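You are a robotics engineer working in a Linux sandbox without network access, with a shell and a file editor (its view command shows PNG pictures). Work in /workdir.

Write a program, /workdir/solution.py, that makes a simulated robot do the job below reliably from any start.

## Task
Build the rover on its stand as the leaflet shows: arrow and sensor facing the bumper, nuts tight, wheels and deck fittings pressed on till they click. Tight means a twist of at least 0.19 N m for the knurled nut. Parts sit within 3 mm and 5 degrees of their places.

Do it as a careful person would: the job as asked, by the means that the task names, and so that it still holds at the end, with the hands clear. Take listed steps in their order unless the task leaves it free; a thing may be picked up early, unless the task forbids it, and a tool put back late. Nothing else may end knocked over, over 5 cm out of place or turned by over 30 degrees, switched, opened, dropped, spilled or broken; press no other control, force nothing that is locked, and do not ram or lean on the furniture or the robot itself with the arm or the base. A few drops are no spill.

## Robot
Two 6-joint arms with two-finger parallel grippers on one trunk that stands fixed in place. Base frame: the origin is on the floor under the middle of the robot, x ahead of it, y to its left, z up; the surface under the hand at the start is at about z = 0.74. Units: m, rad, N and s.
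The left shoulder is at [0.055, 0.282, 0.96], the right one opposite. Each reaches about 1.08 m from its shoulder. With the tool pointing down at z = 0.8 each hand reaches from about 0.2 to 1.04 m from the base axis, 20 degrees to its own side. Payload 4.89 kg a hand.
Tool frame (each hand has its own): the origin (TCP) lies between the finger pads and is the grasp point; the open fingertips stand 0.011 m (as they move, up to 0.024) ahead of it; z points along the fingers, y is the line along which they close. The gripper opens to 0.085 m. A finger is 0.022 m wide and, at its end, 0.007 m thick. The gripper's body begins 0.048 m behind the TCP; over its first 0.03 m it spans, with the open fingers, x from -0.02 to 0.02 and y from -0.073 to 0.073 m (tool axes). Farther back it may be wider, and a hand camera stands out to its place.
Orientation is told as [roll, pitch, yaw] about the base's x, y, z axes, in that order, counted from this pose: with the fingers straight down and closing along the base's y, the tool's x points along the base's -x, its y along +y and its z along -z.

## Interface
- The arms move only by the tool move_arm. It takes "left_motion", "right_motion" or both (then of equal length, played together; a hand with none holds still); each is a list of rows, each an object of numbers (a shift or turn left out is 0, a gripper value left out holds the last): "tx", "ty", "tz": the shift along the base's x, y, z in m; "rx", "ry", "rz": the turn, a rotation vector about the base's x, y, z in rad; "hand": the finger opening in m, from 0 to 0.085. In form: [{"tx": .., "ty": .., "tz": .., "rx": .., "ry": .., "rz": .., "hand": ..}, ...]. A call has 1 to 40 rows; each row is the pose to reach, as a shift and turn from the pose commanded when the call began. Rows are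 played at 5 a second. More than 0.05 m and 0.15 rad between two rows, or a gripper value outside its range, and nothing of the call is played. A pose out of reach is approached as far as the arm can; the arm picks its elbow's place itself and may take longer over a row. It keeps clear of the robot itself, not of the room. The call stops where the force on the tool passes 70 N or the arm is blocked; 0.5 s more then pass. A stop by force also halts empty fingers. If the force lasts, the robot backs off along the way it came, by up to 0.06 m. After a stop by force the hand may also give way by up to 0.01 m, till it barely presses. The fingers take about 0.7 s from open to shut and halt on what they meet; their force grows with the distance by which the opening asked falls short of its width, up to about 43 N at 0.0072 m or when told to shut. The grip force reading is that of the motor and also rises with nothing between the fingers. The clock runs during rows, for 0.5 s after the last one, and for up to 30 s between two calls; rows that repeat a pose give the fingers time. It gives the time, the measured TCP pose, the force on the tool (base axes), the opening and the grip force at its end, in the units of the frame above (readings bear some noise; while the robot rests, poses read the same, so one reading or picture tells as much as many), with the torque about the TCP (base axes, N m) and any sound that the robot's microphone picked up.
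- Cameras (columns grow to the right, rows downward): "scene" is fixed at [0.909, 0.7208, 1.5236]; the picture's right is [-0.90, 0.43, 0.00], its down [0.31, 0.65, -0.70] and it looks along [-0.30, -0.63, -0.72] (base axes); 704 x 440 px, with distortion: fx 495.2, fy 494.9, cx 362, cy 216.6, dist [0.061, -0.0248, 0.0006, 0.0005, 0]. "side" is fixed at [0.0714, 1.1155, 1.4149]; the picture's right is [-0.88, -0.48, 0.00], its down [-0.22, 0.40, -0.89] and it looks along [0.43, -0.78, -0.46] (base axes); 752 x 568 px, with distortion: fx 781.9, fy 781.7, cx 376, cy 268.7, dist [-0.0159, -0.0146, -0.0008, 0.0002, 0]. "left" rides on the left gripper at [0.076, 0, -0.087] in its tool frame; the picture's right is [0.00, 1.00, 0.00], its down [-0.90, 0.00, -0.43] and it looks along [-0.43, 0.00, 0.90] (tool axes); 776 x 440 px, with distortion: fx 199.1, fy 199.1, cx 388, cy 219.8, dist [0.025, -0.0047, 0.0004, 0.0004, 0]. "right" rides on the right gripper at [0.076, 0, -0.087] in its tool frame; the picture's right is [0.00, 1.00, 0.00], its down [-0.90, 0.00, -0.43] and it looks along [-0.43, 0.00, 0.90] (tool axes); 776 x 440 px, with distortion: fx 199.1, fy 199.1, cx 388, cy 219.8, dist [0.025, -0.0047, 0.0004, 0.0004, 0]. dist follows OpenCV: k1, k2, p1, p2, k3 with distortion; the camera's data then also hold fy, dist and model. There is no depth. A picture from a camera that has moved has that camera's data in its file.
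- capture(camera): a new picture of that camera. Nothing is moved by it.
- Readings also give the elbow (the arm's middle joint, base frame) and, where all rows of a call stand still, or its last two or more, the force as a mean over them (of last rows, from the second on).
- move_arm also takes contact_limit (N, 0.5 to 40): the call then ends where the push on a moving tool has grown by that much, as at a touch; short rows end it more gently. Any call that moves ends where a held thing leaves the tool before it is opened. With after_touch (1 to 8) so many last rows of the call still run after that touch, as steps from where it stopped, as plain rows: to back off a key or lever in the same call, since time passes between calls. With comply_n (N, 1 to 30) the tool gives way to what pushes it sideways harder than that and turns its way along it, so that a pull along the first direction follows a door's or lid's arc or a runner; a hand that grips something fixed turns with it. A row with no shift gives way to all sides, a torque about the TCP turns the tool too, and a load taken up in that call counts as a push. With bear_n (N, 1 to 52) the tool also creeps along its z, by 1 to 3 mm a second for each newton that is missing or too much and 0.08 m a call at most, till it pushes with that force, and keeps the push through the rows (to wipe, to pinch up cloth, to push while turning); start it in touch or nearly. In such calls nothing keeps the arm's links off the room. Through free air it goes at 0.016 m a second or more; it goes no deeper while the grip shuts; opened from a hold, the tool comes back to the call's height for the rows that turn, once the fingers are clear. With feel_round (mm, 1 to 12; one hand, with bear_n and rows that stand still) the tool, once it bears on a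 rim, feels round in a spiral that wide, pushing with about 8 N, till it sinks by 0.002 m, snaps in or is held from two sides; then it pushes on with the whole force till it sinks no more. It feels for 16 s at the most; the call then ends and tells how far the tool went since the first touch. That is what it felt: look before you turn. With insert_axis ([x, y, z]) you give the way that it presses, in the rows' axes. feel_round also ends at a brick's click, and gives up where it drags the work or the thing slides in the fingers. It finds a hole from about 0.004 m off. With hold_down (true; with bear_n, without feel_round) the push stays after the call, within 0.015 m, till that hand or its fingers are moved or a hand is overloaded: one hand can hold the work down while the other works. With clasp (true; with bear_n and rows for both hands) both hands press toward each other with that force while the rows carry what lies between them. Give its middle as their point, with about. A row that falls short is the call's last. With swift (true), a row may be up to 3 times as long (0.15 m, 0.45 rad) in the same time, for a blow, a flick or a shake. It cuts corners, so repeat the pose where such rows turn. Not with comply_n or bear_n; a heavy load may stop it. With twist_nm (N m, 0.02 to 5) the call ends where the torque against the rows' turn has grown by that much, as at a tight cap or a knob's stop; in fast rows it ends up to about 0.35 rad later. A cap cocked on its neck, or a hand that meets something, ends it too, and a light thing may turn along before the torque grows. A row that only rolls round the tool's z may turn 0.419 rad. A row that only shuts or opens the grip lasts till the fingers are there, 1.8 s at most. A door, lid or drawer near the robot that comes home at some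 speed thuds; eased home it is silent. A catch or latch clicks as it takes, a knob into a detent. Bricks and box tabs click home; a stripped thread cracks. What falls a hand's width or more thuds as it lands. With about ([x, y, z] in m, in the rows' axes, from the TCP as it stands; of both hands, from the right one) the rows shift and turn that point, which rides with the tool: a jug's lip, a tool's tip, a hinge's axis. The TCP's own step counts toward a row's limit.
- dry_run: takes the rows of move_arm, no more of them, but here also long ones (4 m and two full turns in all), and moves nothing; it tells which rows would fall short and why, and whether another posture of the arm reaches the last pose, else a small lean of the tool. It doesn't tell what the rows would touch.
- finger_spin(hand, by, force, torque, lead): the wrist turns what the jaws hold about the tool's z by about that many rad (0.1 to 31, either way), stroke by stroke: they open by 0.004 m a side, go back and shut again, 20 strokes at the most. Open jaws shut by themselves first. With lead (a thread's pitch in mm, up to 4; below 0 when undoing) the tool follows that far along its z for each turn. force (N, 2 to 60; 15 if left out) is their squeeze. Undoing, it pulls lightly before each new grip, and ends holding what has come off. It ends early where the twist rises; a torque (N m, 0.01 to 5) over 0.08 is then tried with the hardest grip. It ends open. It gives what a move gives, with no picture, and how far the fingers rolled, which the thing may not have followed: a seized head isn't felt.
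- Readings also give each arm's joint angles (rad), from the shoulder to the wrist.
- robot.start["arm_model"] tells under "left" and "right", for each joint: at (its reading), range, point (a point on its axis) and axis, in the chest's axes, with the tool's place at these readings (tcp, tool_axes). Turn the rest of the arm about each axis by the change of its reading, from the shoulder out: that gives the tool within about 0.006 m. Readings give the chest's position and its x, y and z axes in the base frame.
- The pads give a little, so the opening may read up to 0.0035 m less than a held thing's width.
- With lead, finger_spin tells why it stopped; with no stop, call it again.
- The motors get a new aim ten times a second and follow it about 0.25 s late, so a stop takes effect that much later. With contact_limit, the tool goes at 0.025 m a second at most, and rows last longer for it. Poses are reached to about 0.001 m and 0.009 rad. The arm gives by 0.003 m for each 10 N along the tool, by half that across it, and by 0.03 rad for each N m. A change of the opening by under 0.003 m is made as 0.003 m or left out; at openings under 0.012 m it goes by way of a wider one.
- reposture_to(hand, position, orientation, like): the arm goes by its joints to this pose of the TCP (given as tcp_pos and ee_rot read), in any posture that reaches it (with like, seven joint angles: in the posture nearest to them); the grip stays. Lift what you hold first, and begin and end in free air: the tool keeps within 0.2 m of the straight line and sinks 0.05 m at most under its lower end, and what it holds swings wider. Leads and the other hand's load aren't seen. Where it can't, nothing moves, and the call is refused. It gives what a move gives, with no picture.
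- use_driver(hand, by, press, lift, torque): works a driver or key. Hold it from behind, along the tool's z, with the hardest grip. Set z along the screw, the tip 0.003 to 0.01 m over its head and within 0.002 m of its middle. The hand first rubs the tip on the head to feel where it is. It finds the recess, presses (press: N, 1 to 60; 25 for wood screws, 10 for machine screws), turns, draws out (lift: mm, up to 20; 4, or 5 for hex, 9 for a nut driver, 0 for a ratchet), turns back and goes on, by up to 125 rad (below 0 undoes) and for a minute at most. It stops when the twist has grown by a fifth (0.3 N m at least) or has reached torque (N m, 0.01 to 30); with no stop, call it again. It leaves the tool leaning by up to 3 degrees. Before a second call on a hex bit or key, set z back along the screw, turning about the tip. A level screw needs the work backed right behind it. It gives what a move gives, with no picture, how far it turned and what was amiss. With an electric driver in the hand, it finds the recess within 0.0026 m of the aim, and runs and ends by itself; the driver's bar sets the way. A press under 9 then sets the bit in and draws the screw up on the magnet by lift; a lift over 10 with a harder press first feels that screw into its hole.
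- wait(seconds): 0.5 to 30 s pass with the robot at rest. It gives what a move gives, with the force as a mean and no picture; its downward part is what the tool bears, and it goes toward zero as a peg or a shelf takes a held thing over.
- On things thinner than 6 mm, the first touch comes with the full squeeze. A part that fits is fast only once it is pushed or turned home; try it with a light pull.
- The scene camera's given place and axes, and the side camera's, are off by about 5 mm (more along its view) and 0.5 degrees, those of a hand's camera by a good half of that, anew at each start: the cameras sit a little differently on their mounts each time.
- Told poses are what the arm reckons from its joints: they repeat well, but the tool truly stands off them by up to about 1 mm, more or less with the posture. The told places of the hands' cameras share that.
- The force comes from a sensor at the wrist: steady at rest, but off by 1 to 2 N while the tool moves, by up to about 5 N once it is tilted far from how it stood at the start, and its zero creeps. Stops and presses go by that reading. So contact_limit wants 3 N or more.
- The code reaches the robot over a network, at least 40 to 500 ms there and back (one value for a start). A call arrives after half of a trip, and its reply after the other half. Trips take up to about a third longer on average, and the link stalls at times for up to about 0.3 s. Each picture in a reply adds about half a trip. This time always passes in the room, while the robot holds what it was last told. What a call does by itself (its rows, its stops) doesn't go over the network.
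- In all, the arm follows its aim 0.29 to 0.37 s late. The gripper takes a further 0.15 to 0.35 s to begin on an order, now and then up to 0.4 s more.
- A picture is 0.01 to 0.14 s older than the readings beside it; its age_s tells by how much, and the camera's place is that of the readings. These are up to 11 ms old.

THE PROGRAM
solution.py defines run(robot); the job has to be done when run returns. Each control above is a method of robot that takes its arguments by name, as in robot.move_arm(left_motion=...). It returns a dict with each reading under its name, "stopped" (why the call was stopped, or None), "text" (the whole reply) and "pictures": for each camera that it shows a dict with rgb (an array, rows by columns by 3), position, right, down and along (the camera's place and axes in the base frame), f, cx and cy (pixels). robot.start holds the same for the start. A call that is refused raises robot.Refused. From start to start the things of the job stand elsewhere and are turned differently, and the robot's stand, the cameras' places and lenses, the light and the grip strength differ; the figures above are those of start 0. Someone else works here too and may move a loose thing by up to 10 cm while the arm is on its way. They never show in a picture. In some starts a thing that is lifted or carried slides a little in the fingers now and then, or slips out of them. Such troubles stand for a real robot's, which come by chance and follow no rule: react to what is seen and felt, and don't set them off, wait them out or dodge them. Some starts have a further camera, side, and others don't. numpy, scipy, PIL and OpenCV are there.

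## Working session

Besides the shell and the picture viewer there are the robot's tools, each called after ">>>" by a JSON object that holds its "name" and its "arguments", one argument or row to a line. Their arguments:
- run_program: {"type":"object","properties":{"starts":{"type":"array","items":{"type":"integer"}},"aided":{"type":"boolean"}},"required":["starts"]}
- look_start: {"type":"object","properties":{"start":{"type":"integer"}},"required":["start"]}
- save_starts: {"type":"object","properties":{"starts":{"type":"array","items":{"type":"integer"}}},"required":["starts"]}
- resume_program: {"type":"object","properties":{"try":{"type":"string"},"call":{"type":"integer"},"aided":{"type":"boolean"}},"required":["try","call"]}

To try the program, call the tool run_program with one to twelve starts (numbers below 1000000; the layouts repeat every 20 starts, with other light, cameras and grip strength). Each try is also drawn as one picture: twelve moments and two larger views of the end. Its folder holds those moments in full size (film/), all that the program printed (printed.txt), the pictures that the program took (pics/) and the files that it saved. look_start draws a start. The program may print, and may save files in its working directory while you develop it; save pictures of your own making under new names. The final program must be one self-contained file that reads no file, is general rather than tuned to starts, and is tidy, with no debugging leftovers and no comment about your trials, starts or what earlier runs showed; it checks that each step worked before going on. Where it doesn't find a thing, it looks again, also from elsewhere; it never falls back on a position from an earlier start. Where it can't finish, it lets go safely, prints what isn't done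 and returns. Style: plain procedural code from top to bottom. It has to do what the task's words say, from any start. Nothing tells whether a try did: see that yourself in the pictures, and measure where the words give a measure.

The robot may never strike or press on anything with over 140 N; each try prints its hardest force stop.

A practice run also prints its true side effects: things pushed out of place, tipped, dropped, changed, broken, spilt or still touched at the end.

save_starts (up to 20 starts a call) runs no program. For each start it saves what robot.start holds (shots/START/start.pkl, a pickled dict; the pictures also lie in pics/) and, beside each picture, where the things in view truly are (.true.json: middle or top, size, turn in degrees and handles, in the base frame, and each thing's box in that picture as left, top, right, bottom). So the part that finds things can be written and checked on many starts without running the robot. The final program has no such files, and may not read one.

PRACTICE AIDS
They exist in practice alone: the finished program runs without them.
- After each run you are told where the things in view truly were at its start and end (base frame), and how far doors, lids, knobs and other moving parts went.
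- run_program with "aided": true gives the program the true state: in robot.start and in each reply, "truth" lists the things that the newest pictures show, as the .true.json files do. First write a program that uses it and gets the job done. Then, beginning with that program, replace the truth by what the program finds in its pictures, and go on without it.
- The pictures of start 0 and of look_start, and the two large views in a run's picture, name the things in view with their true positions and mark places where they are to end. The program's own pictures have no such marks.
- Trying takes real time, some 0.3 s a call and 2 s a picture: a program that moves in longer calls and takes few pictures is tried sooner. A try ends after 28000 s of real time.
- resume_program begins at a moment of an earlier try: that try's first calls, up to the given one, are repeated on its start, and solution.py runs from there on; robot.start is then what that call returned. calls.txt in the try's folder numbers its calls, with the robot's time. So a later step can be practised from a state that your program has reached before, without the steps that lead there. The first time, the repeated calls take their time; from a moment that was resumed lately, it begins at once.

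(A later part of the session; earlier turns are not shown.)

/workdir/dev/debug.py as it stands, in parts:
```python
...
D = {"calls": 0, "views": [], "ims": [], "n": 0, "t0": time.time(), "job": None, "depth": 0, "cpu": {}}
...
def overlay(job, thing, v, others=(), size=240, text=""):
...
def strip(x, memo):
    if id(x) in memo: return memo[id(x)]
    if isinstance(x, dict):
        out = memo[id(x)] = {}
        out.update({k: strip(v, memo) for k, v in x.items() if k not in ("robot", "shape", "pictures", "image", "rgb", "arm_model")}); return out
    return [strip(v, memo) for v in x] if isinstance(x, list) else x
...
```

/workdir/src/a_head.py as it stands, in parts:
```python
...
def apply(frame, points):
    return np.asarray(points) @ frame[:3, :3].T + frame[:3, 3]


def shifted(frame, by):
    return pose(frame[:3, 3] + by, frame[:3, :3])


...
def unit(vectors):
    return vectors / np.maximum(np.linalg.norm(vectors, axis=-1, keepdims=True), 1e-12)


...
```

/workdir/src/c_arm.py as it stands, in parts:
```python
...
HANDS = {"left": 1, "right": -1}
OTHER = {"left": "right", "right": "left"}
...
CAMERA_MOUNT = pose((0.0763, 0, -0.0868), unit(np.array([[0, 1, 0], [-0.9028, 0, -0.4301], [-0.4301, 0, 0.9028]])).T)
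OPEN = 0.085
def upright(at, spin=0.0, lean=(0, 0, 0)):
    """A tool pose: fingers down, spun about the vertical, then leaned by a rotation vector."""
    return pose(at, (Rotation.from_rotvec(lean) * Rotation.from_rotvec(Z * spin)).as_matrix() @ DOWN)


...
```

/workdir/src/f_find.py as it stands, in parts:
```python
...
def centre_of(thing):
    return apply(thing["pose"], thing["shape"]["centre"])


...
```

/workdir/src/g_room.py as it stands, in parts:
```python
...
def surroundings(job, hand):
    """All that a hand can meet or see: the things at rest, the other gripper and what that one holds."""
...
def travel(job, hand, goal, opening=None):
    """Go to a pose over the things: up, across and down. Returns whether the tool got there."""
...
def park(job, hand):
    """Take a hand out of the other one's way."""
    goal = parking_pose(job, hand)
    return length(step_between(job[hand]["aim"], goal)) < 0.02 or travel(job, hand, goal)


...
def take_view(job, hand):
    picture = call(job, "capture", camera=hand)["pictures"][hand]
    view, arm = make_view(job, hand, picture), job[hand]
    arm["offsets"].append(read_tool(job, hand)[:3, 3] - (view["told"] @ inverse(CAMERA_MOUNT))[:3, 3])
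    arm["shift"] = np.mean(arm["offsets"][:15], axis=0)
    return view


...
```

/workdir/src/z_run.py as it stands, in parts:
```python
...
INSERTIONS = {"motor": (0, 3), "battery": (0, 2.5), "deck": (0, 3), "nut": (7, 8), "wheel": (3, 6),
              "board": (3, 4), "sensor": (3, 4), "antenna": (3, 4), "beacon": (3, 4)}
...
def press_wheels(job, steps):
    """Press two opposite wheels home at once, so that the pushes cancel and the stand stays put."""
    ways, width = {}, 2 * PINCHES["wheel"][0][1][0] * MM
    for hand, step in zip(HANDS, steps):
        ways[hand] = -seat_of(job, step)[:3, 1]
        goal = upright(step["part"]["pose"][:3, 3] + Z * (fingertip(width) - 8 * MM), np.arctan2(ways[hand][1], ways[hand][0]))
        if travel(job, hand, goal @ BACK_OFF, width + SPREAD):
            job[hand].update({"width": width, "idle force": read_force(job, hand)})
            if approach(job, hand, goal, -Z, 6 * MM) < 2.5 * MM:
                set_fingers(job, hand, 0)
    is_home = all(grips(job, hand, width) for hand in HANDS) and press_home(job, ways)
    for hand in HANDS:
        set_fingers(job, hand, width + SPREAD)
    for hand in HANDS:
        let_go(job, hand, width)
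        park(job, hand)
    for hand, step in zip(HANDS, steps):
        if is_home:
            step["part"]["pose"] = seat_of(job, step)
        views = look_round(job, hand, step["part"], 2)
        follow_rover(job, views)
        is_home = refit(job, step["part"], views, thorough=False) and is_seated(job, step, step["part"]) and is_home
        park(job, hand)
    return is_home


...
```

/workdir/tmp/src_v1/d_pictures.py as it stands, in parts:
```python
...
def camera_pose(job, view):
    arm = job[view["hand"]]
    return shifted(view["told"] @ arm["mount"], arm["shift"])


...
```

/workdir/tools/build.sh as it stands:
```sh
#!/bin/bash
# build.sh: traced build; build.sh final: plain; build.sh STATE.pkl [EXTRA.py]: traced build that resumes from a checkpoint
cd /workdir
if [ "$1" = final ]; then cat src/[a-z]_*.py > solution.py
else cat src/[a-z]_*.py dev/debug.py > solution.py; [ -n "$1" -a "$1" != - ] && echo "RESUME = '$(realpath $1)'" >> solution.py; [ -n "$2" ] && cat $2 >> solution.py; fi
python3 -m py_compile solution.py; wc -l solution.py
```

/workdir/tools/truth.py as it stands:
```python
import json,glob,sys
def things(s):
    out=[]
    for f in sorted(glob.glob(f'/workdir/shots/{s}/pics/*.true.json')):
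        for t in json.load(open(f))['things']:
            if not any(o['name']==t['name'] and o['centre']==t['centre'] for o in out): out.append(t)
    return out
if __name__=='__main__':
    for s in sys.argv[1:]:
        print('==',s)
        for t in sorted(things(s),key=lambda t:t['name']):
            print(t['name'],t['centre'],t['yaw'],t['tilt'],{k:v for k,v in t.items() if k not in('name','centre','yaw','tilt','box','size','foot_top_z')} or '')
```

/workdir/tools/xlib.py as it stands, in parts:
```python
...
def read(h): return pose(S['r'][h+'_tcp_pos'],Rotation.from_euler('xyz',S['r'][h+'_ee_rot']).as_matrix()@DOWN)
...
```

```bash
cd /workdir; cut -c1-230 runs/017_start6/trace.txt | grep -v "^          " | grep -v "move_arm.*contact F" 
```

```text
[364|961] == front left wheel 0 real 1114s
[371|970]  refit wheel True 1.12 [589.2 388.3 776.6][ -1.1 -36.1   6.2] moved [ 0.1  0.1 -0.1]
[371|970]  plan left wheel seat least 0.8 cost 0.21 w 56 pick spin -84 lean 1 room [11.7] place spin -90 lean 1 room [5.7] grip [ 0.  0. 11.] 1.0s
[376|982]  approach left short 0.2 off [-0.7  0.2  0.2][-0.1  0.2 -0.3] F [ 0.4  0.5 -0.9]
[379|987]  pick True w 0.0561
[386|998]  rover True 0.65 [0.5 0.  0.1][ 0.  -0.1  0. ] helper [-0.4  0.6  0. ]
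[386|998]  line_up True grip change [-0.7  0.4  0.2][-0.   1.3 -0.2] [1.18, 1.18] w 0.0561
[389|1005]  approach left short 6.3 off [0.2 6.4 0.4][-0.  -0.2  0.2] F [ 0.7 -0.3 -1. ]
[398|1014]  press/ease 0.000445692692833316 
[406|1025]  refit wheel True 1.10 [597.1 212.4 779. ][-1.5 -8.6  0.5] moved [-0.2  0.8  0.3]
[406|1025]  seated front left wheel True [0.6 4.2 1. ][-0.2  0.4  0.4]
[406|1025] == front right wheel 0 real 1226s
[413|1035]  refit wheel True 1.12 [ 619.1 -139.6  777. ][  0.1 -25.5 179.6] moved [-0.2 -0.2  0.4]
[413|1035]  plan right wheel seat least 0.8 cost 0.21 w 56 pick spin 90 lean 0 room [12.] place spin 90 lean 1 room [6.3] grip [ 0.  0. 11.] 0.2s
[418|1046]  approach right short -0.6 off [-0.  -0.  -0.6][ 0.1 -0.  -0.3] F [ 0.6  0.2 -0.6]
[421|1050]  pick True w 0.0561
[428|1062]  rover True 0.67 [-0.3  0.1  0.5][ 0.  0. -0.] helper [-0.4  0.4 -0.5]
[428|1062]  line_up True grip change [-0.1  0.2 -0.1][-0.   1.5 -0.2] [1.17, 1.17] w 0.0561
[431|1070]  approach right short -0.1 off [ 0.3  0.1 -0.1][-0.1 -0.2  0.2] F [ 0.4 -0.7 -1.8]
[439|1080]  refit wheel True 1.00 [596.7  68.7 778.9][-179.2    7.4    0.9] moved [ 0.1 -0.3 -1.2]
[439|1080]  seated front right wheel True [ 0.  -3.  -0.6][ 1.8 -0.2  0.5]
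[439|1080]  == press wheels
[442|1089]  approach left short 0.8 off [-0.1 -0.1  0.8][-0.2  0.   0.1] F [ 0.6  0.1 -0.5]
[446|1099]  approach right short -0.2 off [ 0.1 -0.1 -0.2][ 0.1  0.  -0.2] F [ 1.1 -0.1 -0.4]
[455|1110]  move_arm left {} | heard: snap, snap F [-0.9, 18.0, -0.1] w 0.0555
[457|1112]  press/ease True 
[469|1133]  seated front left wheel True [0.  0.9 0.7][ 0.3  0.2 -0.3]
[474|1142]  seated front right wheel True [-0.1 -1.2 -0.3][1.4 0.  0.2]
[475|1147] == rear left wheel 0 real 1397s
[481|1154]  refit wheel True 1.20 [673.3 397.  776.8][-0.5 -8.5  6.6] moved [-0.6 -0.2  0.3]
[481|1154]  plan left wheel seat least 0.8 cost 0.20 w 56 pick spin -84 lean 1 room [12.] place spin -90 lean 0 room [6.8] grip [ 0.  0. 11.] 0.2s
[486|1164]  approach left short -0.0 off [-0.4 -0.1 -0. ][ 0.1  0.3 -0. ] F [ 0.6  0.  -0.4]
[489|1168]  pick True w 0.0555
[496|1182]  rover True 0.76 [ 0.1 -0.3  0.1][0. 0. 0.] helper [-0.3  0.1 -0.6]
[496|1182]  line_up True grip change [-0.3  0.3 -0.5][-0.   0.2 -0. ] [1.16, 1.15] w 0.0555
[499|1190]  approach left short -0.1 off [-0.2 -0.1 -0.1][-0.2 -0.2  0.3] F [-0.1  0.5 -1. ]
[507|1199]  refit wheel True 1.11 [703.1 211.2 778.6][ -0.8 -11.9  -0.2] moved [-0.1  0.5 -0.6]
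[507|1199]  seated rear left wheel True [-0.3  3.  -0.2][-1.1  0.1 -0.1]
[507|1199] == rear right wheel 0 real 1466s
[514|1210]  refit wheel True 1.15 [ 705.9 -139.5  776.4][  0.   10.2 179.6] moved [-0.   0.1 -0.7]
[514|1210]  plan right wheel seat least 0.8 cost 0.24 w 56 pick spin 90 lean 15 room [10.6] place spin 90 lean 0 room [6.6] grip [ 0.  0. 11.] 0.2s
[519|1220]  approach right short 0.4 off [ 0.6 -0.3  0.6][-0.2 -0.1 -0.2] F [ 1.1  0.5 -1.5]
[522|1225]  pick True w 0.0555
[529|1236]  rover True 0.77 [ 0.1 -0.2  0.3][ 0. -0. -0.] helper [-0.1  0.2  0.3]
[529|1236]  line_up True grip change [-0.3  0.2  0.1][-0.   0.7  0.1] [1.14, 1.14] w 0.0555
[532|1244]  approach right short -0.4 off [ 0.3  0.4 -0.5][0.  0.2 0. ] F [-0.3 -0.9 -1.3]
[540|1254]  refit wheel True 1.05 [703.6  68.1 778.6][  -0.8    0.7 -179.8] moved [ 0.2 -0.1 -0.1]
[540|1254]  seated rear right wheel True [ 0.4 -3.3 -0.1][1.3 0.1 0.3]
[540|1254]  == press wheels
[542|1260]  move_arm left {} | left hand out of reach, approached as far as the arm can: row 10 (row 10: the arm would meet the other arm; short by 0.024 m and 0.087 rad) F [-0.1, 0.1, -0.7] w 0.0645
[543|1260]  move_arm left {} | left hand out of reach, approached as far as the arm can: row 1 (row 1: the arm would meet the other arm; short by 0.029 m and 0.122 rad) F [-0.1, 0.3, -0.7] w 0.0645
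[544|1261]  move_arm left {} | left hand out of reach, approached as far as the arm can: row 1 (row 1: the arm would meet the other arm; short by 0.029 m and 0.122 rad) F [-0.1, 0.2, -0.8] w 0.0645
[544|1261]  travel failed left [703.1 211.5 830.4][180.    0.   89.8] at [ 629.2  298.3 1010.2][180.   -0.2 116.2]
[549|1271]  approach right short 0.3 off [0.2 0.  0.3][ 0.   0.  -0.3] F [ 1.1 -0.1 -1.3]
[562|1292]  seated rear left wheel False [-0.3  2.8 -0.5][-1.4 -0.4 -0.5]
[567|1300]  seated rear right wheel False [ 0.6 -3.2 -0. ][2.2 0.3 0.4]
[568|1305]  == press wheels
[571|1313]  approach left short 0.3 off [0.2 0.1 0.3][-0.  -0.1 -0.2] F [ 0.2  0.2 -0.4]
[575|1322]  approach right short 0.2 off [ 0.3 -0.2  0.2][-0.1 -0.2  0.2] F [ 1.1  0.3 -1.4]
[584|1333]  move_arm left {} | heard: snap, snap F [-0.8, 19.5, 1.0] w 0.0561
[586|1335]  press/ease True 
[598|1356]  seated rear left wheel True [-0.2  0.7 -0. ][-1.2  0.  -0.3]
[603|1367]  seated rear right wheel True [-0.4 -0.9  0.1][1.2 0.4 0.8]
[604|1371] == board 0 real 1692s
[610|1380]  refit board True 1.01 [755.9   1.3 758.4][  5.8  -1.5 -95.6] moved [0.  0.5 0. ]
[610|1380]  plan right board seat least 0.8 cost 0.61 w 36 pick spin -5 lean 6 room [5.7] place spin 90 lean 0 room [3.9] grip [-0.  -0.  25.9] 4.1s
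[615|1392]  approach right short 0.4 off [-0.5  0.1  0.4][0.  0.1 0.3] F [ 1.7  0.3 -1.2]
[618|1397]  pick True w 0.0381
[625|1412]  rover True 0.67 [ 0.2 -0.6  0.4][ 0.  -0.1  0.1] helper [-0.2  0.5 -0.1]
[625|1412]  line_up True grip change [-0.5  0.2  0.3][-0.1  1.1  0.1] [0.89, 0.89] w 0.0381
[628|1420]  approach right short 9.1 off [ 0.5 -0.1  9.1][0.2 0.1 0.2] F [ 1.1 -0.3 -0.2]
[635|1428]  press/ease 0.004243034225910274 
[641|1440]  rover True 0.67 [ 0.  -0.   0.1][-0. -0.  0.] helper [-0.1  0.4 -0.1]
[641|1440]  line_up True grip change [-0.4  0.1  0.3][-0.3 -0.4  0.1] [0.89, 0.89] w 0.0381
[644|1448]  approach right short 8.6 off [-0.   0.2  8.6][-0.1  0.   0.1] F [ 1.2 -0.1  0.1]
[651|1455]  press/ease 0.003668742042807739 
[652|1462]  move_arm right {'bear_n': 8, 'feel_round': 3, 'insert_axis': [0.00017673412356770097, -0.00437011972137788, -0.9999904353635942]} | the right tool went since the first touch: [-0.0011, -0.0013, -0.0019] stopped in row 
[658|1475]  rover True 0.67 [-0.6 -0.2  0.1][ 0.1 -0.  -0.1] helper [-0.2  0.6 -0.3]
[658|1475]  line_up True grip change [ 0.1  0.1 -0.2][-0.3  0.1 -0.1] [0.87, 0.87] w 0.0381
[661|1482]  approach right short 8.9 off [0.1 0.4 8.9][-0.1 -0.2  0.1] F [ 1.5 -0.2 -0.9]
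[668|1489]  press/ease 0.00401179129664002 
[669|1496]  move_arm right {'bear_n': 8, 'feel_round': 3, 'insert_axis': [0.0018925934646796647, -0.004801288330312349, -0.9999866827714992]} | the right tool went since the first touch: [0.0009, -0.0013, -0.0018] stopped in row 2
[675|1508]  rover True 0.69 [ 0.2 -0.   0. ][ 0.1  0.  -0. ] helper [-0.1  0.6 -0.2]
[675|1508]  line_up True grip change [-0.1  0.1  0.1][-0.3 -0.3 -0. ] [0.9, 0.9] w 0.0381
[678|1516]  approach right short 8.5 off [-0.2  0.   8.5][ 0.1  0.1 -0.2] F [1.5 0.5 0.2]
[685|1524]  press/ease 0.0035859744947539596 
[686|1530]  move_arm right {'bear_n': 8, 'feel_round': 3, 'insert_axis': [0.0014832264007831378, -0.003238566503867305, -0.9999936558430979]} | the right tool went since the first touch: [0.0006, -0.0009, -0.0019] stopped in row 2
[687|1533]  put_aside
[692|1541]  approach right short 5.1 off [ 0.2 -0.3  5.1][ 0.3 -0.1 -0. ] F [ 1.2 -0.3  0.5]
[694|1545] == board 1 real 1974s
[700|1551]  refit board True 0.96 [464.7  69.1 748.2][-1.  -0.2 -0.4] moved [ 0.2 -0.1 -0.1]
[700|1551]  plan right board seat least 0.8 cost 0.59 w 49 pick spin -0 lean 1 room [11.9] place spin -0 lean 0 room [4.4] grip [ 0.   0.  24.1] 0.2s
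[705|1560]  approach right short -0.0 off [ 0.6  0.4 -0.1][ 0.2 -0.1  0.1] F [ 1.6 -0.2 -1.2]
[708|1564]  pick True w 0.0501
[715|1576]  rover True 0.75 [0.3 0.2 0.1][0.  0.1 0. ] helper [ 0.5  0.5 -0.2]
[715|1576]  line_up True grip change [0.5 0.  0.1][-0.4  0.7  0.5] [0.94, 0.94] w 0.0501
[718|1584]  approach right short 8.6 off [-0.3 -0.4  8.6][-0.   0.2 -0.2] F [ 1.5  0.5 -0.2]
[725|1591]  press/ease 0.003653836622329158 
[731|1601]  rover True 0.74 [ 0.1 -0.1  0.3][-0.  0. -0.] helper [ 0.2  0.9 -0. ]
[731|1601]  line_up True grip change [ 0.1 -0.  -0.1][-0.1  0.1  0.1] [0.96, 0.96] w 0.0501
[734|1609]  approach right short 8.6 off [-0.5  0.1  8.6][ 0.3 -0.1  0.3] F [1.1 0.2 0. ]
[741|1617]  press/ease 0.003375173675637113 
[742|1634]  move_arm right {'bear_n': 8, 'feel_round': 3, 'insert_axis': [-0.0002638131669511204, -0.0033969164148492477, -0.9999941956638967]} | the right tool went since the first touch: [-0.0001, 0.0004, -0.0024] F [-1.0, -6.3,
[748|1640]  move_arm right {} | heard: snap F [1.0, -1.7, 10.4] w 0.0501
[750|1642]  press/ease True 
[758|1651]  refit board True 1.05 [650.5 140.6 802.4][-0.8  0.9 -0.3] moved [-0.1  0.1  0.8]
[758|1651]  seated board True [-0.7  0.3  1.8][-0.5  0.9 -0.4]
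[758|1651] == sensor 0 real 2185s
[764|1660]  refit sensor True 1.05 [ 788.6 -123.3  758.1][-0.2 -0.1  0.2] moved [ 0.3 -0.4 -0.5]
[764|1660]  plan right sensor seat least 0.8 cost 0.01 w 45 pick spin 0 lean 0 room [8.5] place spin 0 lean 0 room [12.] grip [ 1.4  0.  63.5] 5.0s
[770|1676]  approach right short 0.2 off [ 0.1 -0.2  0.2][-0.  -0.1  0.1] F [ 1.7 -0.3 -1.2]
[773|1680]  pick True w 0.0459
[780|1692]  rover True 0.71 [-0.3  0.1  0. ][-0.  0. -0.] helper [-0.1  0.5 -0.1]
[780|1692]  line_up True grip change [ 0.6  0.1 -0.3][ 0.2 -0.2 -0. ] [0.88, 0.88] w 0.0459
[783|1702]  approach right short 3.2 off [ 0.5 -0.4  3.3][0.2 0.1 0. ] F [ 1.2  0.3 -0.6]
[791|1710]  move_arm right {} | heard: snap F [0.6, -0.8, 13.2] w 0.0459
[793|1712]  press/ease True 
[801|1724]  refit sensor True 0.95 [609.2 140.2 801.3][-0.3 -0.3  0. ] moved [ 0.6 -0.1  0.3]
[801|1724]  seated sensor True [ 0.2 -0.1  0.5][ 0.1 -0.3 -0. ]
[801|1724] == antenna 0 real 2304s
[807|1732]  refit antenna True 1.08 [ 788.2 -190.1  759. ][  0.   -0.1 -48.7] moved [-0.3 -0.   0.1]
[807|1732]  plan right antenna seat least 0.8 cost 0.26 w 13 pick spin 7 lean 0 room [11.] place spin 4 lean 0 room [9.5] grip [-0. -0. 34.] 0.9s
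[812|1742]  approach right short 0.3 off [ 0.2 -0.2  0.3][ 0.   0.1 -0.2] F [ 1.6  0.1 -1.1]
[815|1746]  pick True w 0.0129
[822|1757]  rover True 0.68 [-0.2  0.5  0.1][ 0.  0. -0.] helper [ 0.1  1.  -0.5]
[822|1757]  line_up True grip change [-0.4  0.2  0.7][ 0.  -0.4  0. ] [0.96, 0.85] w 0.0129
[825|1767]  approach right short 3.0 off [ 0.5 -0.   3. ][ 0.1 -0.2  0.1] F [ 2.2  0.3 -0.6]
[833|1775]  move_arm right {} | heard: snap F [1.9, -1.0, 13.6] w 0.0129
[835|1778]  press/ease True 
[844|1788]  rover True 0.65 [-0.1 -0.3 -0.8][0.1 0.1 0.1]  
[844|1788]  refit antenna True 1.14 [692.8 157.6 800.7][  0.1   0.1 -60.7] moved [-0.5 -0.2 -0.1]
[844|1788]  seated antenna True [0.1 0.1 0.8][ 0.5 -0.1  0.2]
[844|1788] == beacon 0 real 2409s
[852|1804]  refit beacon True 1.14 [ 864.6 -276.7  749.1][ 98.5  77.6 -10.1] moved [ 1.1 21.7  6.9]
[852|1804]  plan right beacon REST least 0.8 cost 2.07 w 18 pick spin 72 lean 13 room [3.5] place spin 0 lean 15 room [6.] grip [-13.5   0.   17.8] 31.3s
[858|1842]  approach right short 0.2 off [-0.5  0.1  0.2][-0.2 -0.1  0.2] F [ 1.8  0.3 -1.8]
[861|1846]  pick True w 0.0183
[866|1856]  approach right short 3.8 off [ 0.6 -0.2  3.8][-0.2 -0.3 -0.1] F [ 1.2  0.  -0.3]
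[868|1860] == beacon 1 real 2507s
[874|1865]  refit beacon True 1.26 [474.8  70.1 749.4][ 113.9  -84.5 -114.2] moved [-0.4  0.   0.4]
[874|1865]  plan right beacon seat least 0.8 cost 1.81 w 18 pick spin -0 lean 32 room [2.1] place spin -82 lean 60 room [2.] grip [-12.1  -0.   29.9] 1.1s
[879|1874]  approach right short -0.3 off [ 0.1  0.3 -0.3][-0.3  0.   0.1] F [ 2.3  1.5 -2.8]
[882|1878]  pick True w 0.0177
[889|1894]  rover True 0.71 [0.2 0.5 0.2][0.1 0.  0.1] helper [-0.  -0.  -0.3]
[889|1894]  line_up True grip change [-0.1  0.1 -0.4][ 0. -1.  0.] [0.97, 0.96] w 0.0177
[892|1904]  approach right short 3.4 off [ 0.1 -0.3  3.4][-0.  -0.1 -0.2] F [ 2.  -0.2  1.3]
[899|1911]  move_arm right {} | heard: snap F [-0.1, -0.2, 15.3] w 0.0177
[901|1913]  press/ease True 
[909|1926]  refit beacon True 1.18 [693.  125.7 801.4][  -0.3    0.1 -168.6] moved [ 0.  -0.3  0.5]
[909|1926]  seated beacon True [ 0.1 -0.1  0.9][ 0.6 -0.   0.3]
[910|1934]  cpu {'look_round': 7, 'fit_edges': 44, 'refined': 10, 'refit': 15, 'best_fit': 11, 'plan_move': 44, 'whole_rover': 8, 'follow_rover': 42, 'line_up': 25, 'mount': 112, 'press_wheels': 11} total 125 real 2621s
```

View /workdir/runs/017_start6/film.png

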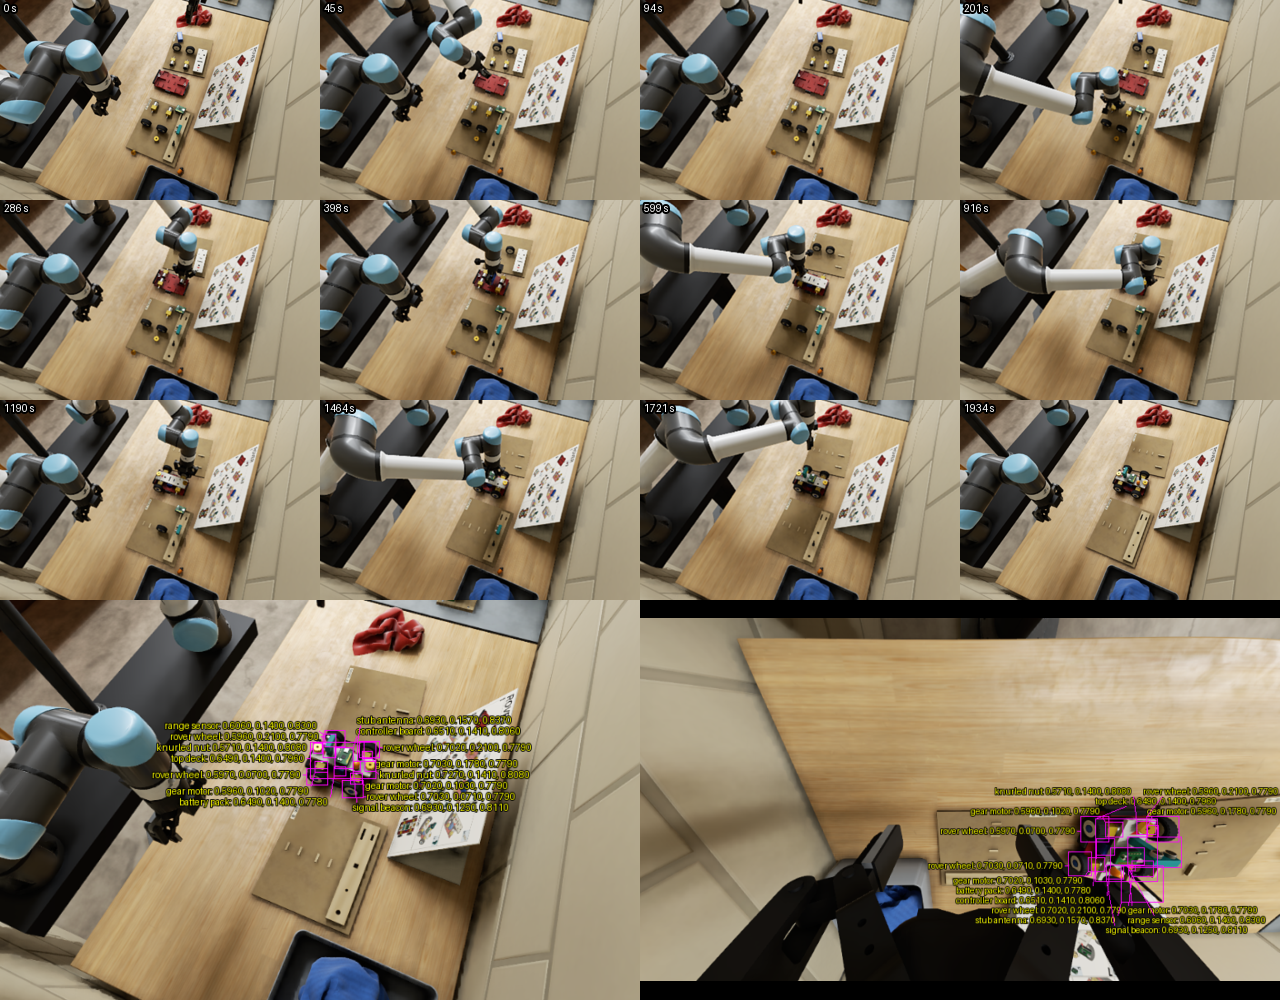

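```bash
cd /workdir; awk '/== board 0/,/== beacon 0/' runs/017_start6/trace.txt | grep -E "^          |press|feel" | cut -c1-420 | sed 's/.*insert_axis[^|]*|//' | awk 'NR<=9 || NR>=34'; grep -A12 -m2 "press/ease" runs/017_start6/trace.txt | cut -c1-150 | grep -E "^          |press"; python3 tools/truth.py 0 | grep board; grep -h -A12 '"controller board"' shots/0/pics/000_scene.true.json | tr -d ' \n' | cut -c1-400
```

```text
[635|1428]  press/ease 0.004243034225910274 
          [0. 0. 0.][-0.2 -0.6  1.7] 
          [0. 0. 0.][-0.4 -0.8  3.8] 
          [ 0.   0.1 -0.2][-0.8 -0.7  4.9] 
          [-0.2 -0.1 -0.3][2.  0.7 4.8] 
          [-0.1 -0.1 -0.4][-0.9 -1.1  7.1] 
          [-0.1 -0.1 -0.4][-0.9 -1.1  7.1] 
          [-0.2 -0.1 -0.4][1.9 0.8 4.9]
[651|1455]  press/ease 0.003668742042807739 
          [ 0.1  0.  -0.4][-0.5  1.4  4.7]
 the right tool went since the first touch: [0.0006, -0.0009, -0.0019] stopped in row 2 (right hand): it sank and bears again, or is held from two sides; the commanded pose is now the measured one F [1.1, -0.1, -0.3] w 0.0381
[725|1591]  press/ease 0.003653836622329158 
          [-0.1  0.   0. ][-0.1  0.2  1.2] 
          [-0.1  0.   0. ][-0.1  0.1  3. ] 
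          [-0.1  0.  -0.1][-0.3 -0.2  4.6] 
          [ 0.   0.1 -0.4][-0.8 -0.1  6. ] 
          [ 0.   0.1 -0.4][-0.8 -0.3  6.2] 
          [ 0.   0.1 -0.4][-0.8 -0.3  6.3] 
          [ 0.   0.1 -0.4][-0.5 -0.1  4.9]
[741|1617]  press/ease 0.003375173675637113 
          [0.2 0.1 0. ][-2.6 -1.3  3.5] 
          [ 0.1  0.1 -0.3][-1.2 -0.7  4.8] 
          [ 0.1  0.1 -0.3][-1.  -0.3  4.6] 
          [ 0.1  0.2 -0.5][-1.7 -1.3  6.7] 
          [ 0.1  0.2 -0.5][-1.8 -0.9  6.6] 
          [ 0.2  0.1 -0.7][1.8 0.6 5.8] 
          [ 0.2 -0.1 -0.7][0.9 2.4 4. ]
 the right tool went since the first touch: [-0.0001, 0.0004, -0.0024] F [-1.0, -6.3, 6.4] w 0.0501
[750|1642]  press/ease True 
          [0.1 0.2 0. ][-2.6 -6.6  8.3] 
          [0.1 0.4 0. ][-3.2 -7.  10.2] 
          [ 0.   0.4 -0.1][-1.6 -4.3 13.2] 
          [ 0.   0.5 -0.1][-2.2 -4.6 15.1] 
          [ 0.   0.5 -0.3][-1.2 -2.  15.8] 
          [ 0.3  0.4 -3.2][-0.6 -1.9 12.4] 
          [ 0.3  0.4 -3.2][ 0.  -1.1  8.6] 
          [ 0.2  0.4 -3.2][ 1.1 -0.3  4.4]
[793|1712]  press/ease True 
          [0. 0. 0.][-0.3  0.4  1.3] 
          [ 0.   0.1 -0.1][-0.3  0.1  3. ] 
          [ 0.   0.1 -0.3][-0.8 -0.4  6.7] 
          [ 0.   0.2 -0.3][-1.2 -0.6  8.7] 
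          [-0.3  0.2 -0.3][ 0.3  0.3 10.3] 
          [ 0.   0.3 -0.4][-1.2 -0.8 12.2] 
          [-0.2  0.3 -0.4][-0.1 -0.5 13.9] 
          [-0.8  0.  -1.7][-0.9 -0.7 14.8] 
          [-0.8  0.1 -1.7][-1.5 -0.9 10.4] 
          [-0.9  0.  -1.7][1.6 1.  6.3]
[835|1778]  press/ease True 
          [0. 0. 0.][0.2 0.4 0.5] 
          [ 0.   0.  -0.1][0.  0.3 2.8] 
          [ 0.1  0.1 -0.1][-0.6 -0.1  4.6] 
          [ 0.1  0.1 -0.2][-1.  -0.6  7.6] 
          [ 0.   0.1 -0.2][0.5 0.2 9.5] 
          [-0.1  0.1 -0.3][ 0.4  0.  11.1] 
          [-0.1  0.1 -0.3][ 0.1 -0.4 12.9] 
          [-0.1  0.  -1.4][ 0.2 -0.9 15.2] 
          [-0.1 -0.1 -1.4][ 0.7  0.1 10. ] 
          [-0.1 -0.1 -1.3][1.6 1.4 6.3]
[398|1014]  press/ease 0.000445692692833316 
          [0.  0.2 0.1][ 0.2 -0.3  0.3] 
          [-0.5 -1.1  0.1][0.3 0.5 0.1] 
          [-0.5 -1.1  0.1][0.3 0.4 0.2] 
          [-0.1 -2.1  0.2][-0.4  0.6  0.4] 
          [ 0.3 -2.8  0.2][-0.3  0.4  0.4] 
          [-0.4 -4.1  0.2][0.4 0.1 0.2] 
          [-0.3 -5.   0.4][-0.4 -0.2  0.2] 
          [ 0.  -5.9  0.2][-0.6  0.5  0.4] 
          [ 0.1 -6.   0.2][-0.6  0.2  0.3]
[457|1112]  press/ease True 
          [0. 0. 0.][ 0.4 -0.5  0.6] [0. 0. 0.][-0.2 -0.1  0.3] 
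          [ 0.3 -0.5 -0.1][-0.5  0.4  0.4] [-0.4  0.5  0. ][ 0.1 -2.2  0.3] 
          [-0.1 -1.   0. ][-0.1  3.   0. ] [0.1 0.7 0. ][-0.5 -6.5  0.8] 
          [-0.5 -1.5 -0.1][-0.4  6.5  0.2] [0.2 0.9 0. ][-1.  -9.7  1.2] 
          [-0.3 -1.8 -0.1][-1.8 11.1  0.5] [0.2 1.1 0. ][ -0.8 -12.6   1.8] 
          [-0.5 -1.9 -0.1][-0.2 12.8  0.1] [0.1 1.2 0. ][ -0.4 -15.5   1.9] 
          [ 0.4 -2.3 -0.1][-0.8 17.7  0.5] [ 0.3  1.7 -0.2][ -2.4 -17.4   2.7] 
          [-0.2 -2.9  0. ][-1.  17.4  0.8] [0.4 2.7 0.1][ -0.7 -19.4   1.7] 
          [-0.1 -2.8 -0.1][-1.3  8.5  0.5] [0.2 2.4 0. ][ 1.3 -6.7  0.5] 
          [-0.3 -2.6 -0.2][0.6 3.8 0. ] [0.2 2.3 0. ][ 0.5 -3.8 -0.1]
controller board [0.788, -0.085, 0.764] -90.0 0 
{"time_s":0.0,"things":[{"name":"gearmotor","centre":[0.617,0.277,0.762],"size":[0.026,0.026,0.068],"yaw":-93.0,"tilt":90,"foot_top_z":[0.749,0.775],"box":[386,283,410,316]},{"name":"gearmotor","centre":[0.702,0.273,0.762],"size":[0.026,0.026,0.068],"yaw":-93.0,"tilt":90,"foot_top_z":[0.749,0.775],"box":[345,298,368,333]},{"name":"gearmotor","centre":[0.62,-0.091,0.762],"size":[0.026,0.026,0.068],
```

View /workdir/runs/017_start6/sheet_0604_board.jpg

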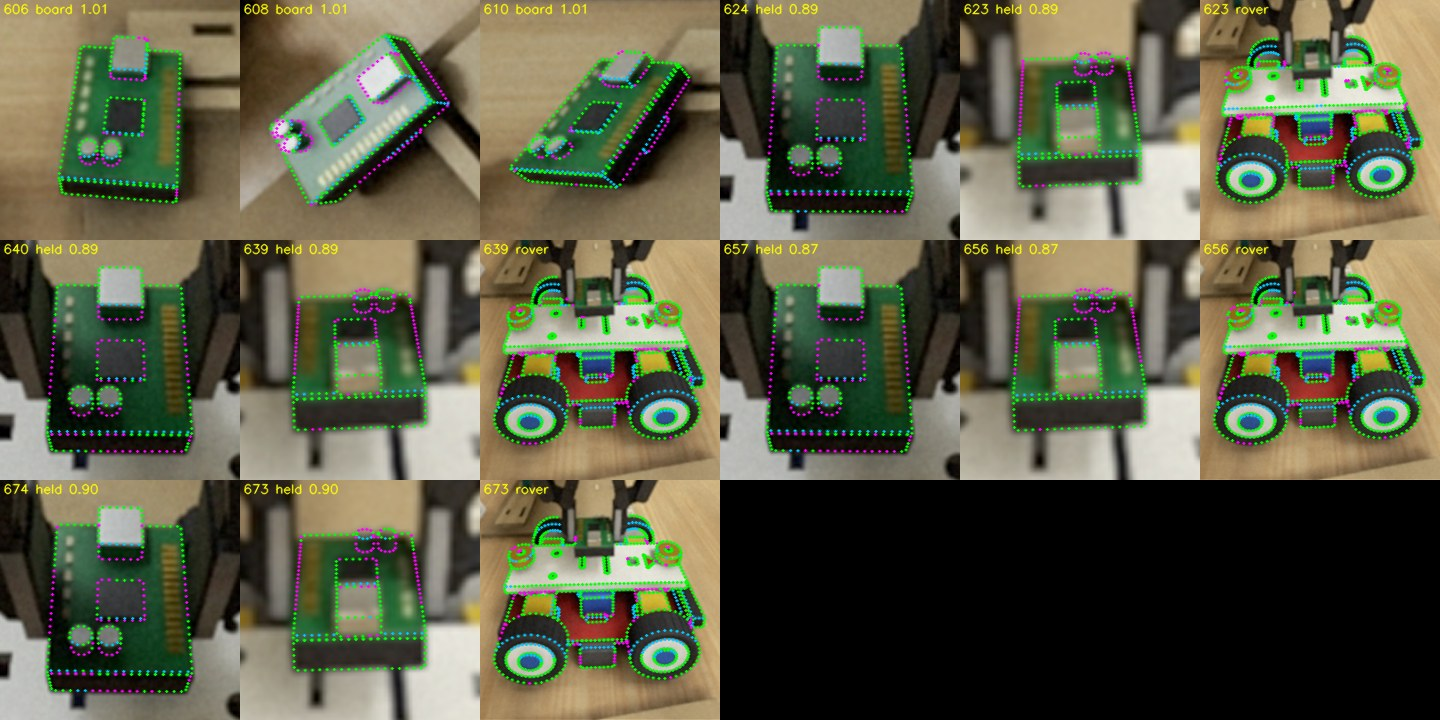

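```bash
cd /workdir; python3 - <<'EOF'
def sub(f, a, b, n=1):
    s=open(f).read(); assert s.count(a)>=1, (f,a); open(f,'w').write(s.replace(a,b) if n==0 else s.replace(a,b,n))
sub('src/z_run.py','''    for hand, step in zip(HANDS, steps):
        ways[hand] = -seat_of''','''    park(job, "right")
    for hand, step in zip(HANDS, steps):
        ways[hand] = -seat_of''')
EOF
cat > dev/x_fittings.py <<'EOF'
_steps = leaflet_steps
def leaflet_steps(): return [s for s in _steps() if s["kind"] in ("deck", "board", "sensor", "antenna", "beacon")]
_insert, _ease = insert, ease_in
def insert(job, hand, step, goal):
    if step["kind"] == "board" and not D.get("shot"):
        D["shot"] = True; arm = job[hand]; c = centre_of(job["chassis"]); helper = OTHER[hand]
        for spin in (0, np.pi / 2):
            travel(job, hand, upright((c[0] - 0.03, c[1], 0.95), spin)); surroundings(job, hand); p = centre_of(arm["held"])
            tool = upright((0, 0, 0), -np.pi / 2 * HANDS[helper], X * -1.05 * HANDS[helper])
            ray = tool[:3, :3] @ CAMERA_MOUNT[:3, 2]
            goal_ = shifted(tool, p - Z * 0.02 - unit(ray * (1, 1, 0)) * 0.17 - apply(tool, CAMERA_MOUNT[:3, 3]))
            if travel(job, helper, goal_, OPEN):
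                v = take_view(job, helper); D["ims"].append(overlay(job, arm["held"], v)); cv2.imwrite(f"tabs_{spin:.0f}.png", v["lens"]["rgb"][:, :, ::-1]); pickle.dump((strip(v, {}), arm["held"]["pose"], camera_pose(job, v)), open(f"tabs_{spin:.0f}.pkl", "wb"))
            park(job, helper)
    return _insert(job, hand, step, goal)
def ease_in(job, hand, goal, way, force): return _ease(job, hand, goal, way, 22 if job[hand]["held"]["kind"] == "board" else force)
INSERTIONS["board"] = (3, 5.5)
EOF
tools/build.sh - dev/x_fittings.py
```

```text
1854 solution.py
```

>>> {"name": "run_program", "arguments": {
  "starts": [0,12,4,14],
  "aided": true
}}

```text
start 0: the program ran to its end; ended at 1226 s after 742 calls; force stops 0; side effects: none; picture: runs/018_start0/film.png
truly, at the start (base frame, m): gear motor middle [0.617, 0.277, 0.762], turned -93.0 degrees; gear motor middle [0.702, 0.273, 0.762], turned -93.0 degrees; gear motor middle [0.62, -0.091, 0.762], turned -90.0 degrees; gear motor middle [0.705, -0.091, 0.762], turned -90.0 degrees; battery pack middle [0.566, 0.483, 0.76], turned 156.0 degrees; top deck middle [0.779, 0.319, 0.762], turned -2.0 degrees; rover wheel middle [0.62, 0.375, 0.777], turned 177.0 degrees; rover wheel middle [0.705, 0.372, 0.777], turned 177.0 degrees; rover wheel middle [0.619, -0.19, 0.777], turned 0.0 degrees; rover wheel middle [0.706, -0.19, 0.777], turned 180.0 degrees; knurled nut middle [0.737, -0.235, 0.756], turned -178.0 degrees; knurled nut middle [0.631, -0.235, 0.756], turned 103.0 degrees; controller board middle [0.788, -0.085, 0.764], turned -90.0 degrees; range sensor middle [0.686, -0.311, 0.758], turned -162.0 degrees; stub antenna middle [0.788, -0.24, 0.794], turned -90.0 degrees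; signal beacon middle [0.761, 0.03, 0.749], turned -99.0 degrees
truly, at the end (base frame, m): gear motor middle [0.617, 0.277, 0.762], turned -94.0 degrees; gear motor middle [0.702, 0.273, 0.762], turned -94.0 degrees; gear motor middle [0.62, -0.091, 0.762], turned -90.0 degrees; gear motor middle [0.705, -0.091, 0.762], turned -90.0 degrees; battery pack middle [0.566, 0.483, 0.76], turned 156.0 degrees; top deck middle [0.419, 0.006, 0.744], turned -93.0 degrees; rover wheel middle [0.62, 0.375, 0.777], turned 177.0 degrees; rover wheel middle [0.705, 0.372, 0.777], turned 177.0 degrees; rover wheel middle [0.619, -0.19, 0.777], turned 0.0 degrees; rover wheel middle [0.706, -0.19, 0.777], turned 180.0 degrees; knurled nut middle [0.737, -0.235, 0.756], turned -178.0 degrees; knurled nut middle [0.631, -0.235, 0.756], turned 103.0 degrees; controller board middle [0.421, 0.006, 0.755], turned -93.0 degrees; range sensor middle [0.377, 0.008, 0.778], turned -93.0 degrees; stub antenna middle [0.497, 0.162, 0.746], turned 92.0 degrees; signal beacon middle [0.761, 0.03, 0.749], turned -99.0 degrees
The antenna has slipped out of the right hand.
Not done: antenna, beacon

start 12: the program ran to its end; ended at 1502 s after 809 calls; force stops 0; side effects: none; picture: runs/018_start12/film.png
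truly, at the start (base frame, m): gear motor middle [0.564, 0.221, 0.762], turned -95.0 degrees; gear motor middle [0.649, 0.214, 0.762], turned -95.0 degrees; gear motor middle [0.62, -0.141, 0.762], turned -90.0 degrees; gear motor middle [0.705, -0.141, 0.762], turned -90.0 degrees; battery pack middle [0.645, 0.372, 0.761], turned 171.0 degrees; top deck middle [0.728, 0.258, 0.762], turned -4.0 degrees; rover wheel middle [0.571, 0.319, 0.777], turned 176.0 degrees; rover wheel middle [0.656, 0.313, 0.777], turned 176.0 degrees; rover wheel middle [0.619, -0.24, 0.777], turned 0.0 degrees; rover wheel middle [0.706, -0.24, 0.777], turned 180.0 degrees; knurled nut middle [0.845, -0.368, 0.752], turned 85.0 degrees; knurled nut middle [0.677, -0.311, 0.756], turned -91.0 degrees; controller board middle [0.788, -0.135, 0.764], turned -90.0 degrees; range sensor middle [0.821, -0.284, 0.762], turned 56.0 degrees; stub antenna middle [0.788, -0.29, 0.794], turned -90.0 degrees; signal beacon middle [0.654, -0.378, 0.758], turned 92.0 degrees
truly, at the end (base frame, m): gear motor middle [0.564, 0.221, 0.762], turned -95.0 degrees; gear motor middle [0.649, 0.214, 0.762], turned -95.0 degrees; gear motor middle [0.62, -0.141, 0.762], turned -90.0 degrees; gear motor middle [0.705, -0.141, 0.762], turned -90.0 degrees; battery pack middle [0.645, 0.372, 0.761], turned 171.0 degrees; top deck middle [0.423, -0.052, 0.744], turned -84.0 degrees; rover wheel middle [0.571, 0.319, 0.777], turned 176.0 degrees; rover wheel middle [0.656, 0.313, 0.777], turned 176.0 degrees; rover wheel middle [0.619, -0.24, 0.777], turned 0.0 degrees; rover wheel middle [0.706, -0.24, 0.777], turned 180.0 degrees; knurled nut middle [0.845, -0.368, 0.752], turned 85.0 degrees; knurled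 nut middle [0.677, -0.311, 0.756], turned -91.0 degrees; controller board middle [0.426, -0.052, 0.754], turned -84.0 degrees; range sensor middle [0.381, -0.056, 0.778], turned -84.0 degrees; stub antenna middle [0.465, -0.03, 0.786], turned -100.0 degrees; signal beacon middle [0.654, -0.378, 0.758], turned 92.0 degrees
Not done: antenna, beacon

start 4: the program ran to its end; ended at 1278 s after 828 calls; force stops 3, the hardest at 93 N; side effects: none; picture: runs/018_start4/film.png
truly, at the start (base frame, m): gear motor middle [0.602, 0.163, 0.762], turned -98.0 degrees; gear motor middle [0.686, 0.153, 0.762], turned -98.0 degrees; gear motor middle [0.618, -0.186, 0.762], turned -88.0 degrees; gear motor middle [0.703, -0.184, 0.762], turned -88.0 degrees; battery pack middle [0.592, 0.336, 0.761], turned -49.0 degrees; top deck middle [0.766, 0.193, 0.762], turned -6.0 degrees; rover wheel middle [0.612, 0.261, 0.777], turned 173.0 degrees; rover wheel middle [0.696, 0.252, 0.777], turned 173.0 degrees; rover wheel middle [0.619, -0.285, 0.777], turned 1.0 degrees; rover wheel middle [0.706, -0.283, 0.777], turned -179.0 degrees; knurled nut middle [0.577, -0.335, 0.756], turned 59.0 degrees; knurled nut middle [0.684, -0.424, 0.756], turned 173.0 degrees; controller board middle [0.684, -0.352, 0.762], turned 126.0 degrees; range sensor middle [0.827, -0.354, 0.76], turned 109.0 degrees; stub antenna middle [0.789, -0.331, 0.794], turned -89.0 degrees; signal beacon middle [0.845, -0.405, 0.753], turned 22.0 degrees
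truly, at the end (base frame, m): gear motor middle [0.602, 0.163, 0.762], turned -98.0 degrees; gear motor middle [0.686, 0.153, 0.762], turned -98.0 degrees; gear motor middle [0.618, -0.186, 0.762], turned -88.0 degrees; gear motor middle [0.703, -0.185, 0.762], turned -88.0 degrees; battery pack middle [0.592, 0.336, 0.761], turned -49.0 degrees; top deck middle [0.46, -0.083, 0.744], turned -93.0 degrees; rover wheel middle [0.612, 0.261, 0.777], turned 173.0 degrees; rover wheel middle [0.696, 0.252, 0.777], turned 173.0 degrees; rover wheel middle [0.619, -0.285, 0.777], turned 1.0 degrees; rover wheel middle [0.706, -0.283, 0.777], turned -179.0 degrees; knurled nut middle [0.577, -0.335, 0.756], turned 59.0 degrees; knurled nut middle [0.684, -0.424, 0.756], turned 173.0 degrees; controller board middle [0.466, -0.08, 0.761], turned -90.0 degrees; range sensor middle [0.827, -0.354, 0.76], turned 109.0 degrees; stub antenna middle [0.789, -0.331, 0.794], turned -89.0 degrees; signal beacon middle [0.845, -0.405, 0.753], turned 21.0 degrees
Not done: board, sensor, antenna, beacon

start 14: the program ran to its end; ended at 1426 s after 868 calls; force stops 0; side effects: none; picture: runs/018_start14/film.png
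truly, at the start (base frame, m): gear motor middle [0.599, 0.297, 0.762], turned -96.0 degrees; gear motor middle [0.684, 0.291, 0.762], turned -96.0 degrees; gear motor middle [0.62, -0.041, 0.762], turned -90.0 degrees; gear motor middle [0.705, -0.041, 0.762], turned -90.0 degrees; battery pack middle [0.567, 0.446, 0.761], turned -19.0 degrees; top deck middle [0.763, 0.333, 0.762], turned -4.0 degrees; rover wheel middle [0.606, 0.396, 0.777], turned 175.0 degrees; rover wheel middle [0.691, 0.389, 0.777], turned 175.0 degrees; rover wheel middle [0.621, -0.14, 0.777], turned 180.0 degrees; rover wheel middle [0.706, -0.14, 0.777], turned 180.0 degrees; knurled nut middle [0.579, -0.294, 0.75], turned -112.0 degrees; knurled nut middle [0.657, -0.297, 0.752], turned 1.0 degrees; controller board middle [0.788, -0.035, 0.764], turned -90.0 degrees; range sensor middle [0.704, -0.28, 0.755], turned 31.0 degrees; stub antenna middle [0.788, -0.19, 0.794], turned -90.0 degrees; signal beacon middle [0.643, -0.188, 0.758], turned 165.0 degrees
truly, at the end (base frame, m): gear motor middle [0.599, 0.297, 0.762], turned -96.0 degrees; gear motor middle [0.684, 0.291, 0.762], turned -96.0 degrees; gear motor middle [0.62, -0.041, 0.762], turned -90.0 degrees; gear motor middle [0.705, -0.041, 0.762], turned -90.0 degrees; battery pack middle [0.567, 0.446, 0.761], turned -19.0 degrees; top deck middle [0.467, 0.069, 0.744], turned -99.0 degrees; rover wheel middle [0.606, 0.396, 0.777], turned 175.0 degrees; rover wheel middle [0.691, 0.389, 0.777], turned 175.0 degrees; rover wheel middle [0.621, -0.14, 0.777], turned 180.0 degrees; rover wheel middle [0.706, -0.14, 0.777], turned 180.0 degrees; knurled nut middle [0.579, -0.294, 0.75], turned -112.0 degrees; knurled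 nut middle [0.657, -0.297, 0.752], turned 1.0 degrees; controller board middle [0.658, 0.141, 0.78], turned -90.0 degrees; range sensor middle [0.704, -0.28, 0.755], turned 31.0 degrees; stub antenna middle [0.788, -0.19, 0.794], turned -90.0 degrees; signal beacon middle [0.643, -0.188, 0.758], turned 165.0 degrees
The board has slipped out of the right hand.
The board has slipped out of the right hand.
Not done: board, sensor, antenna, beacon
```

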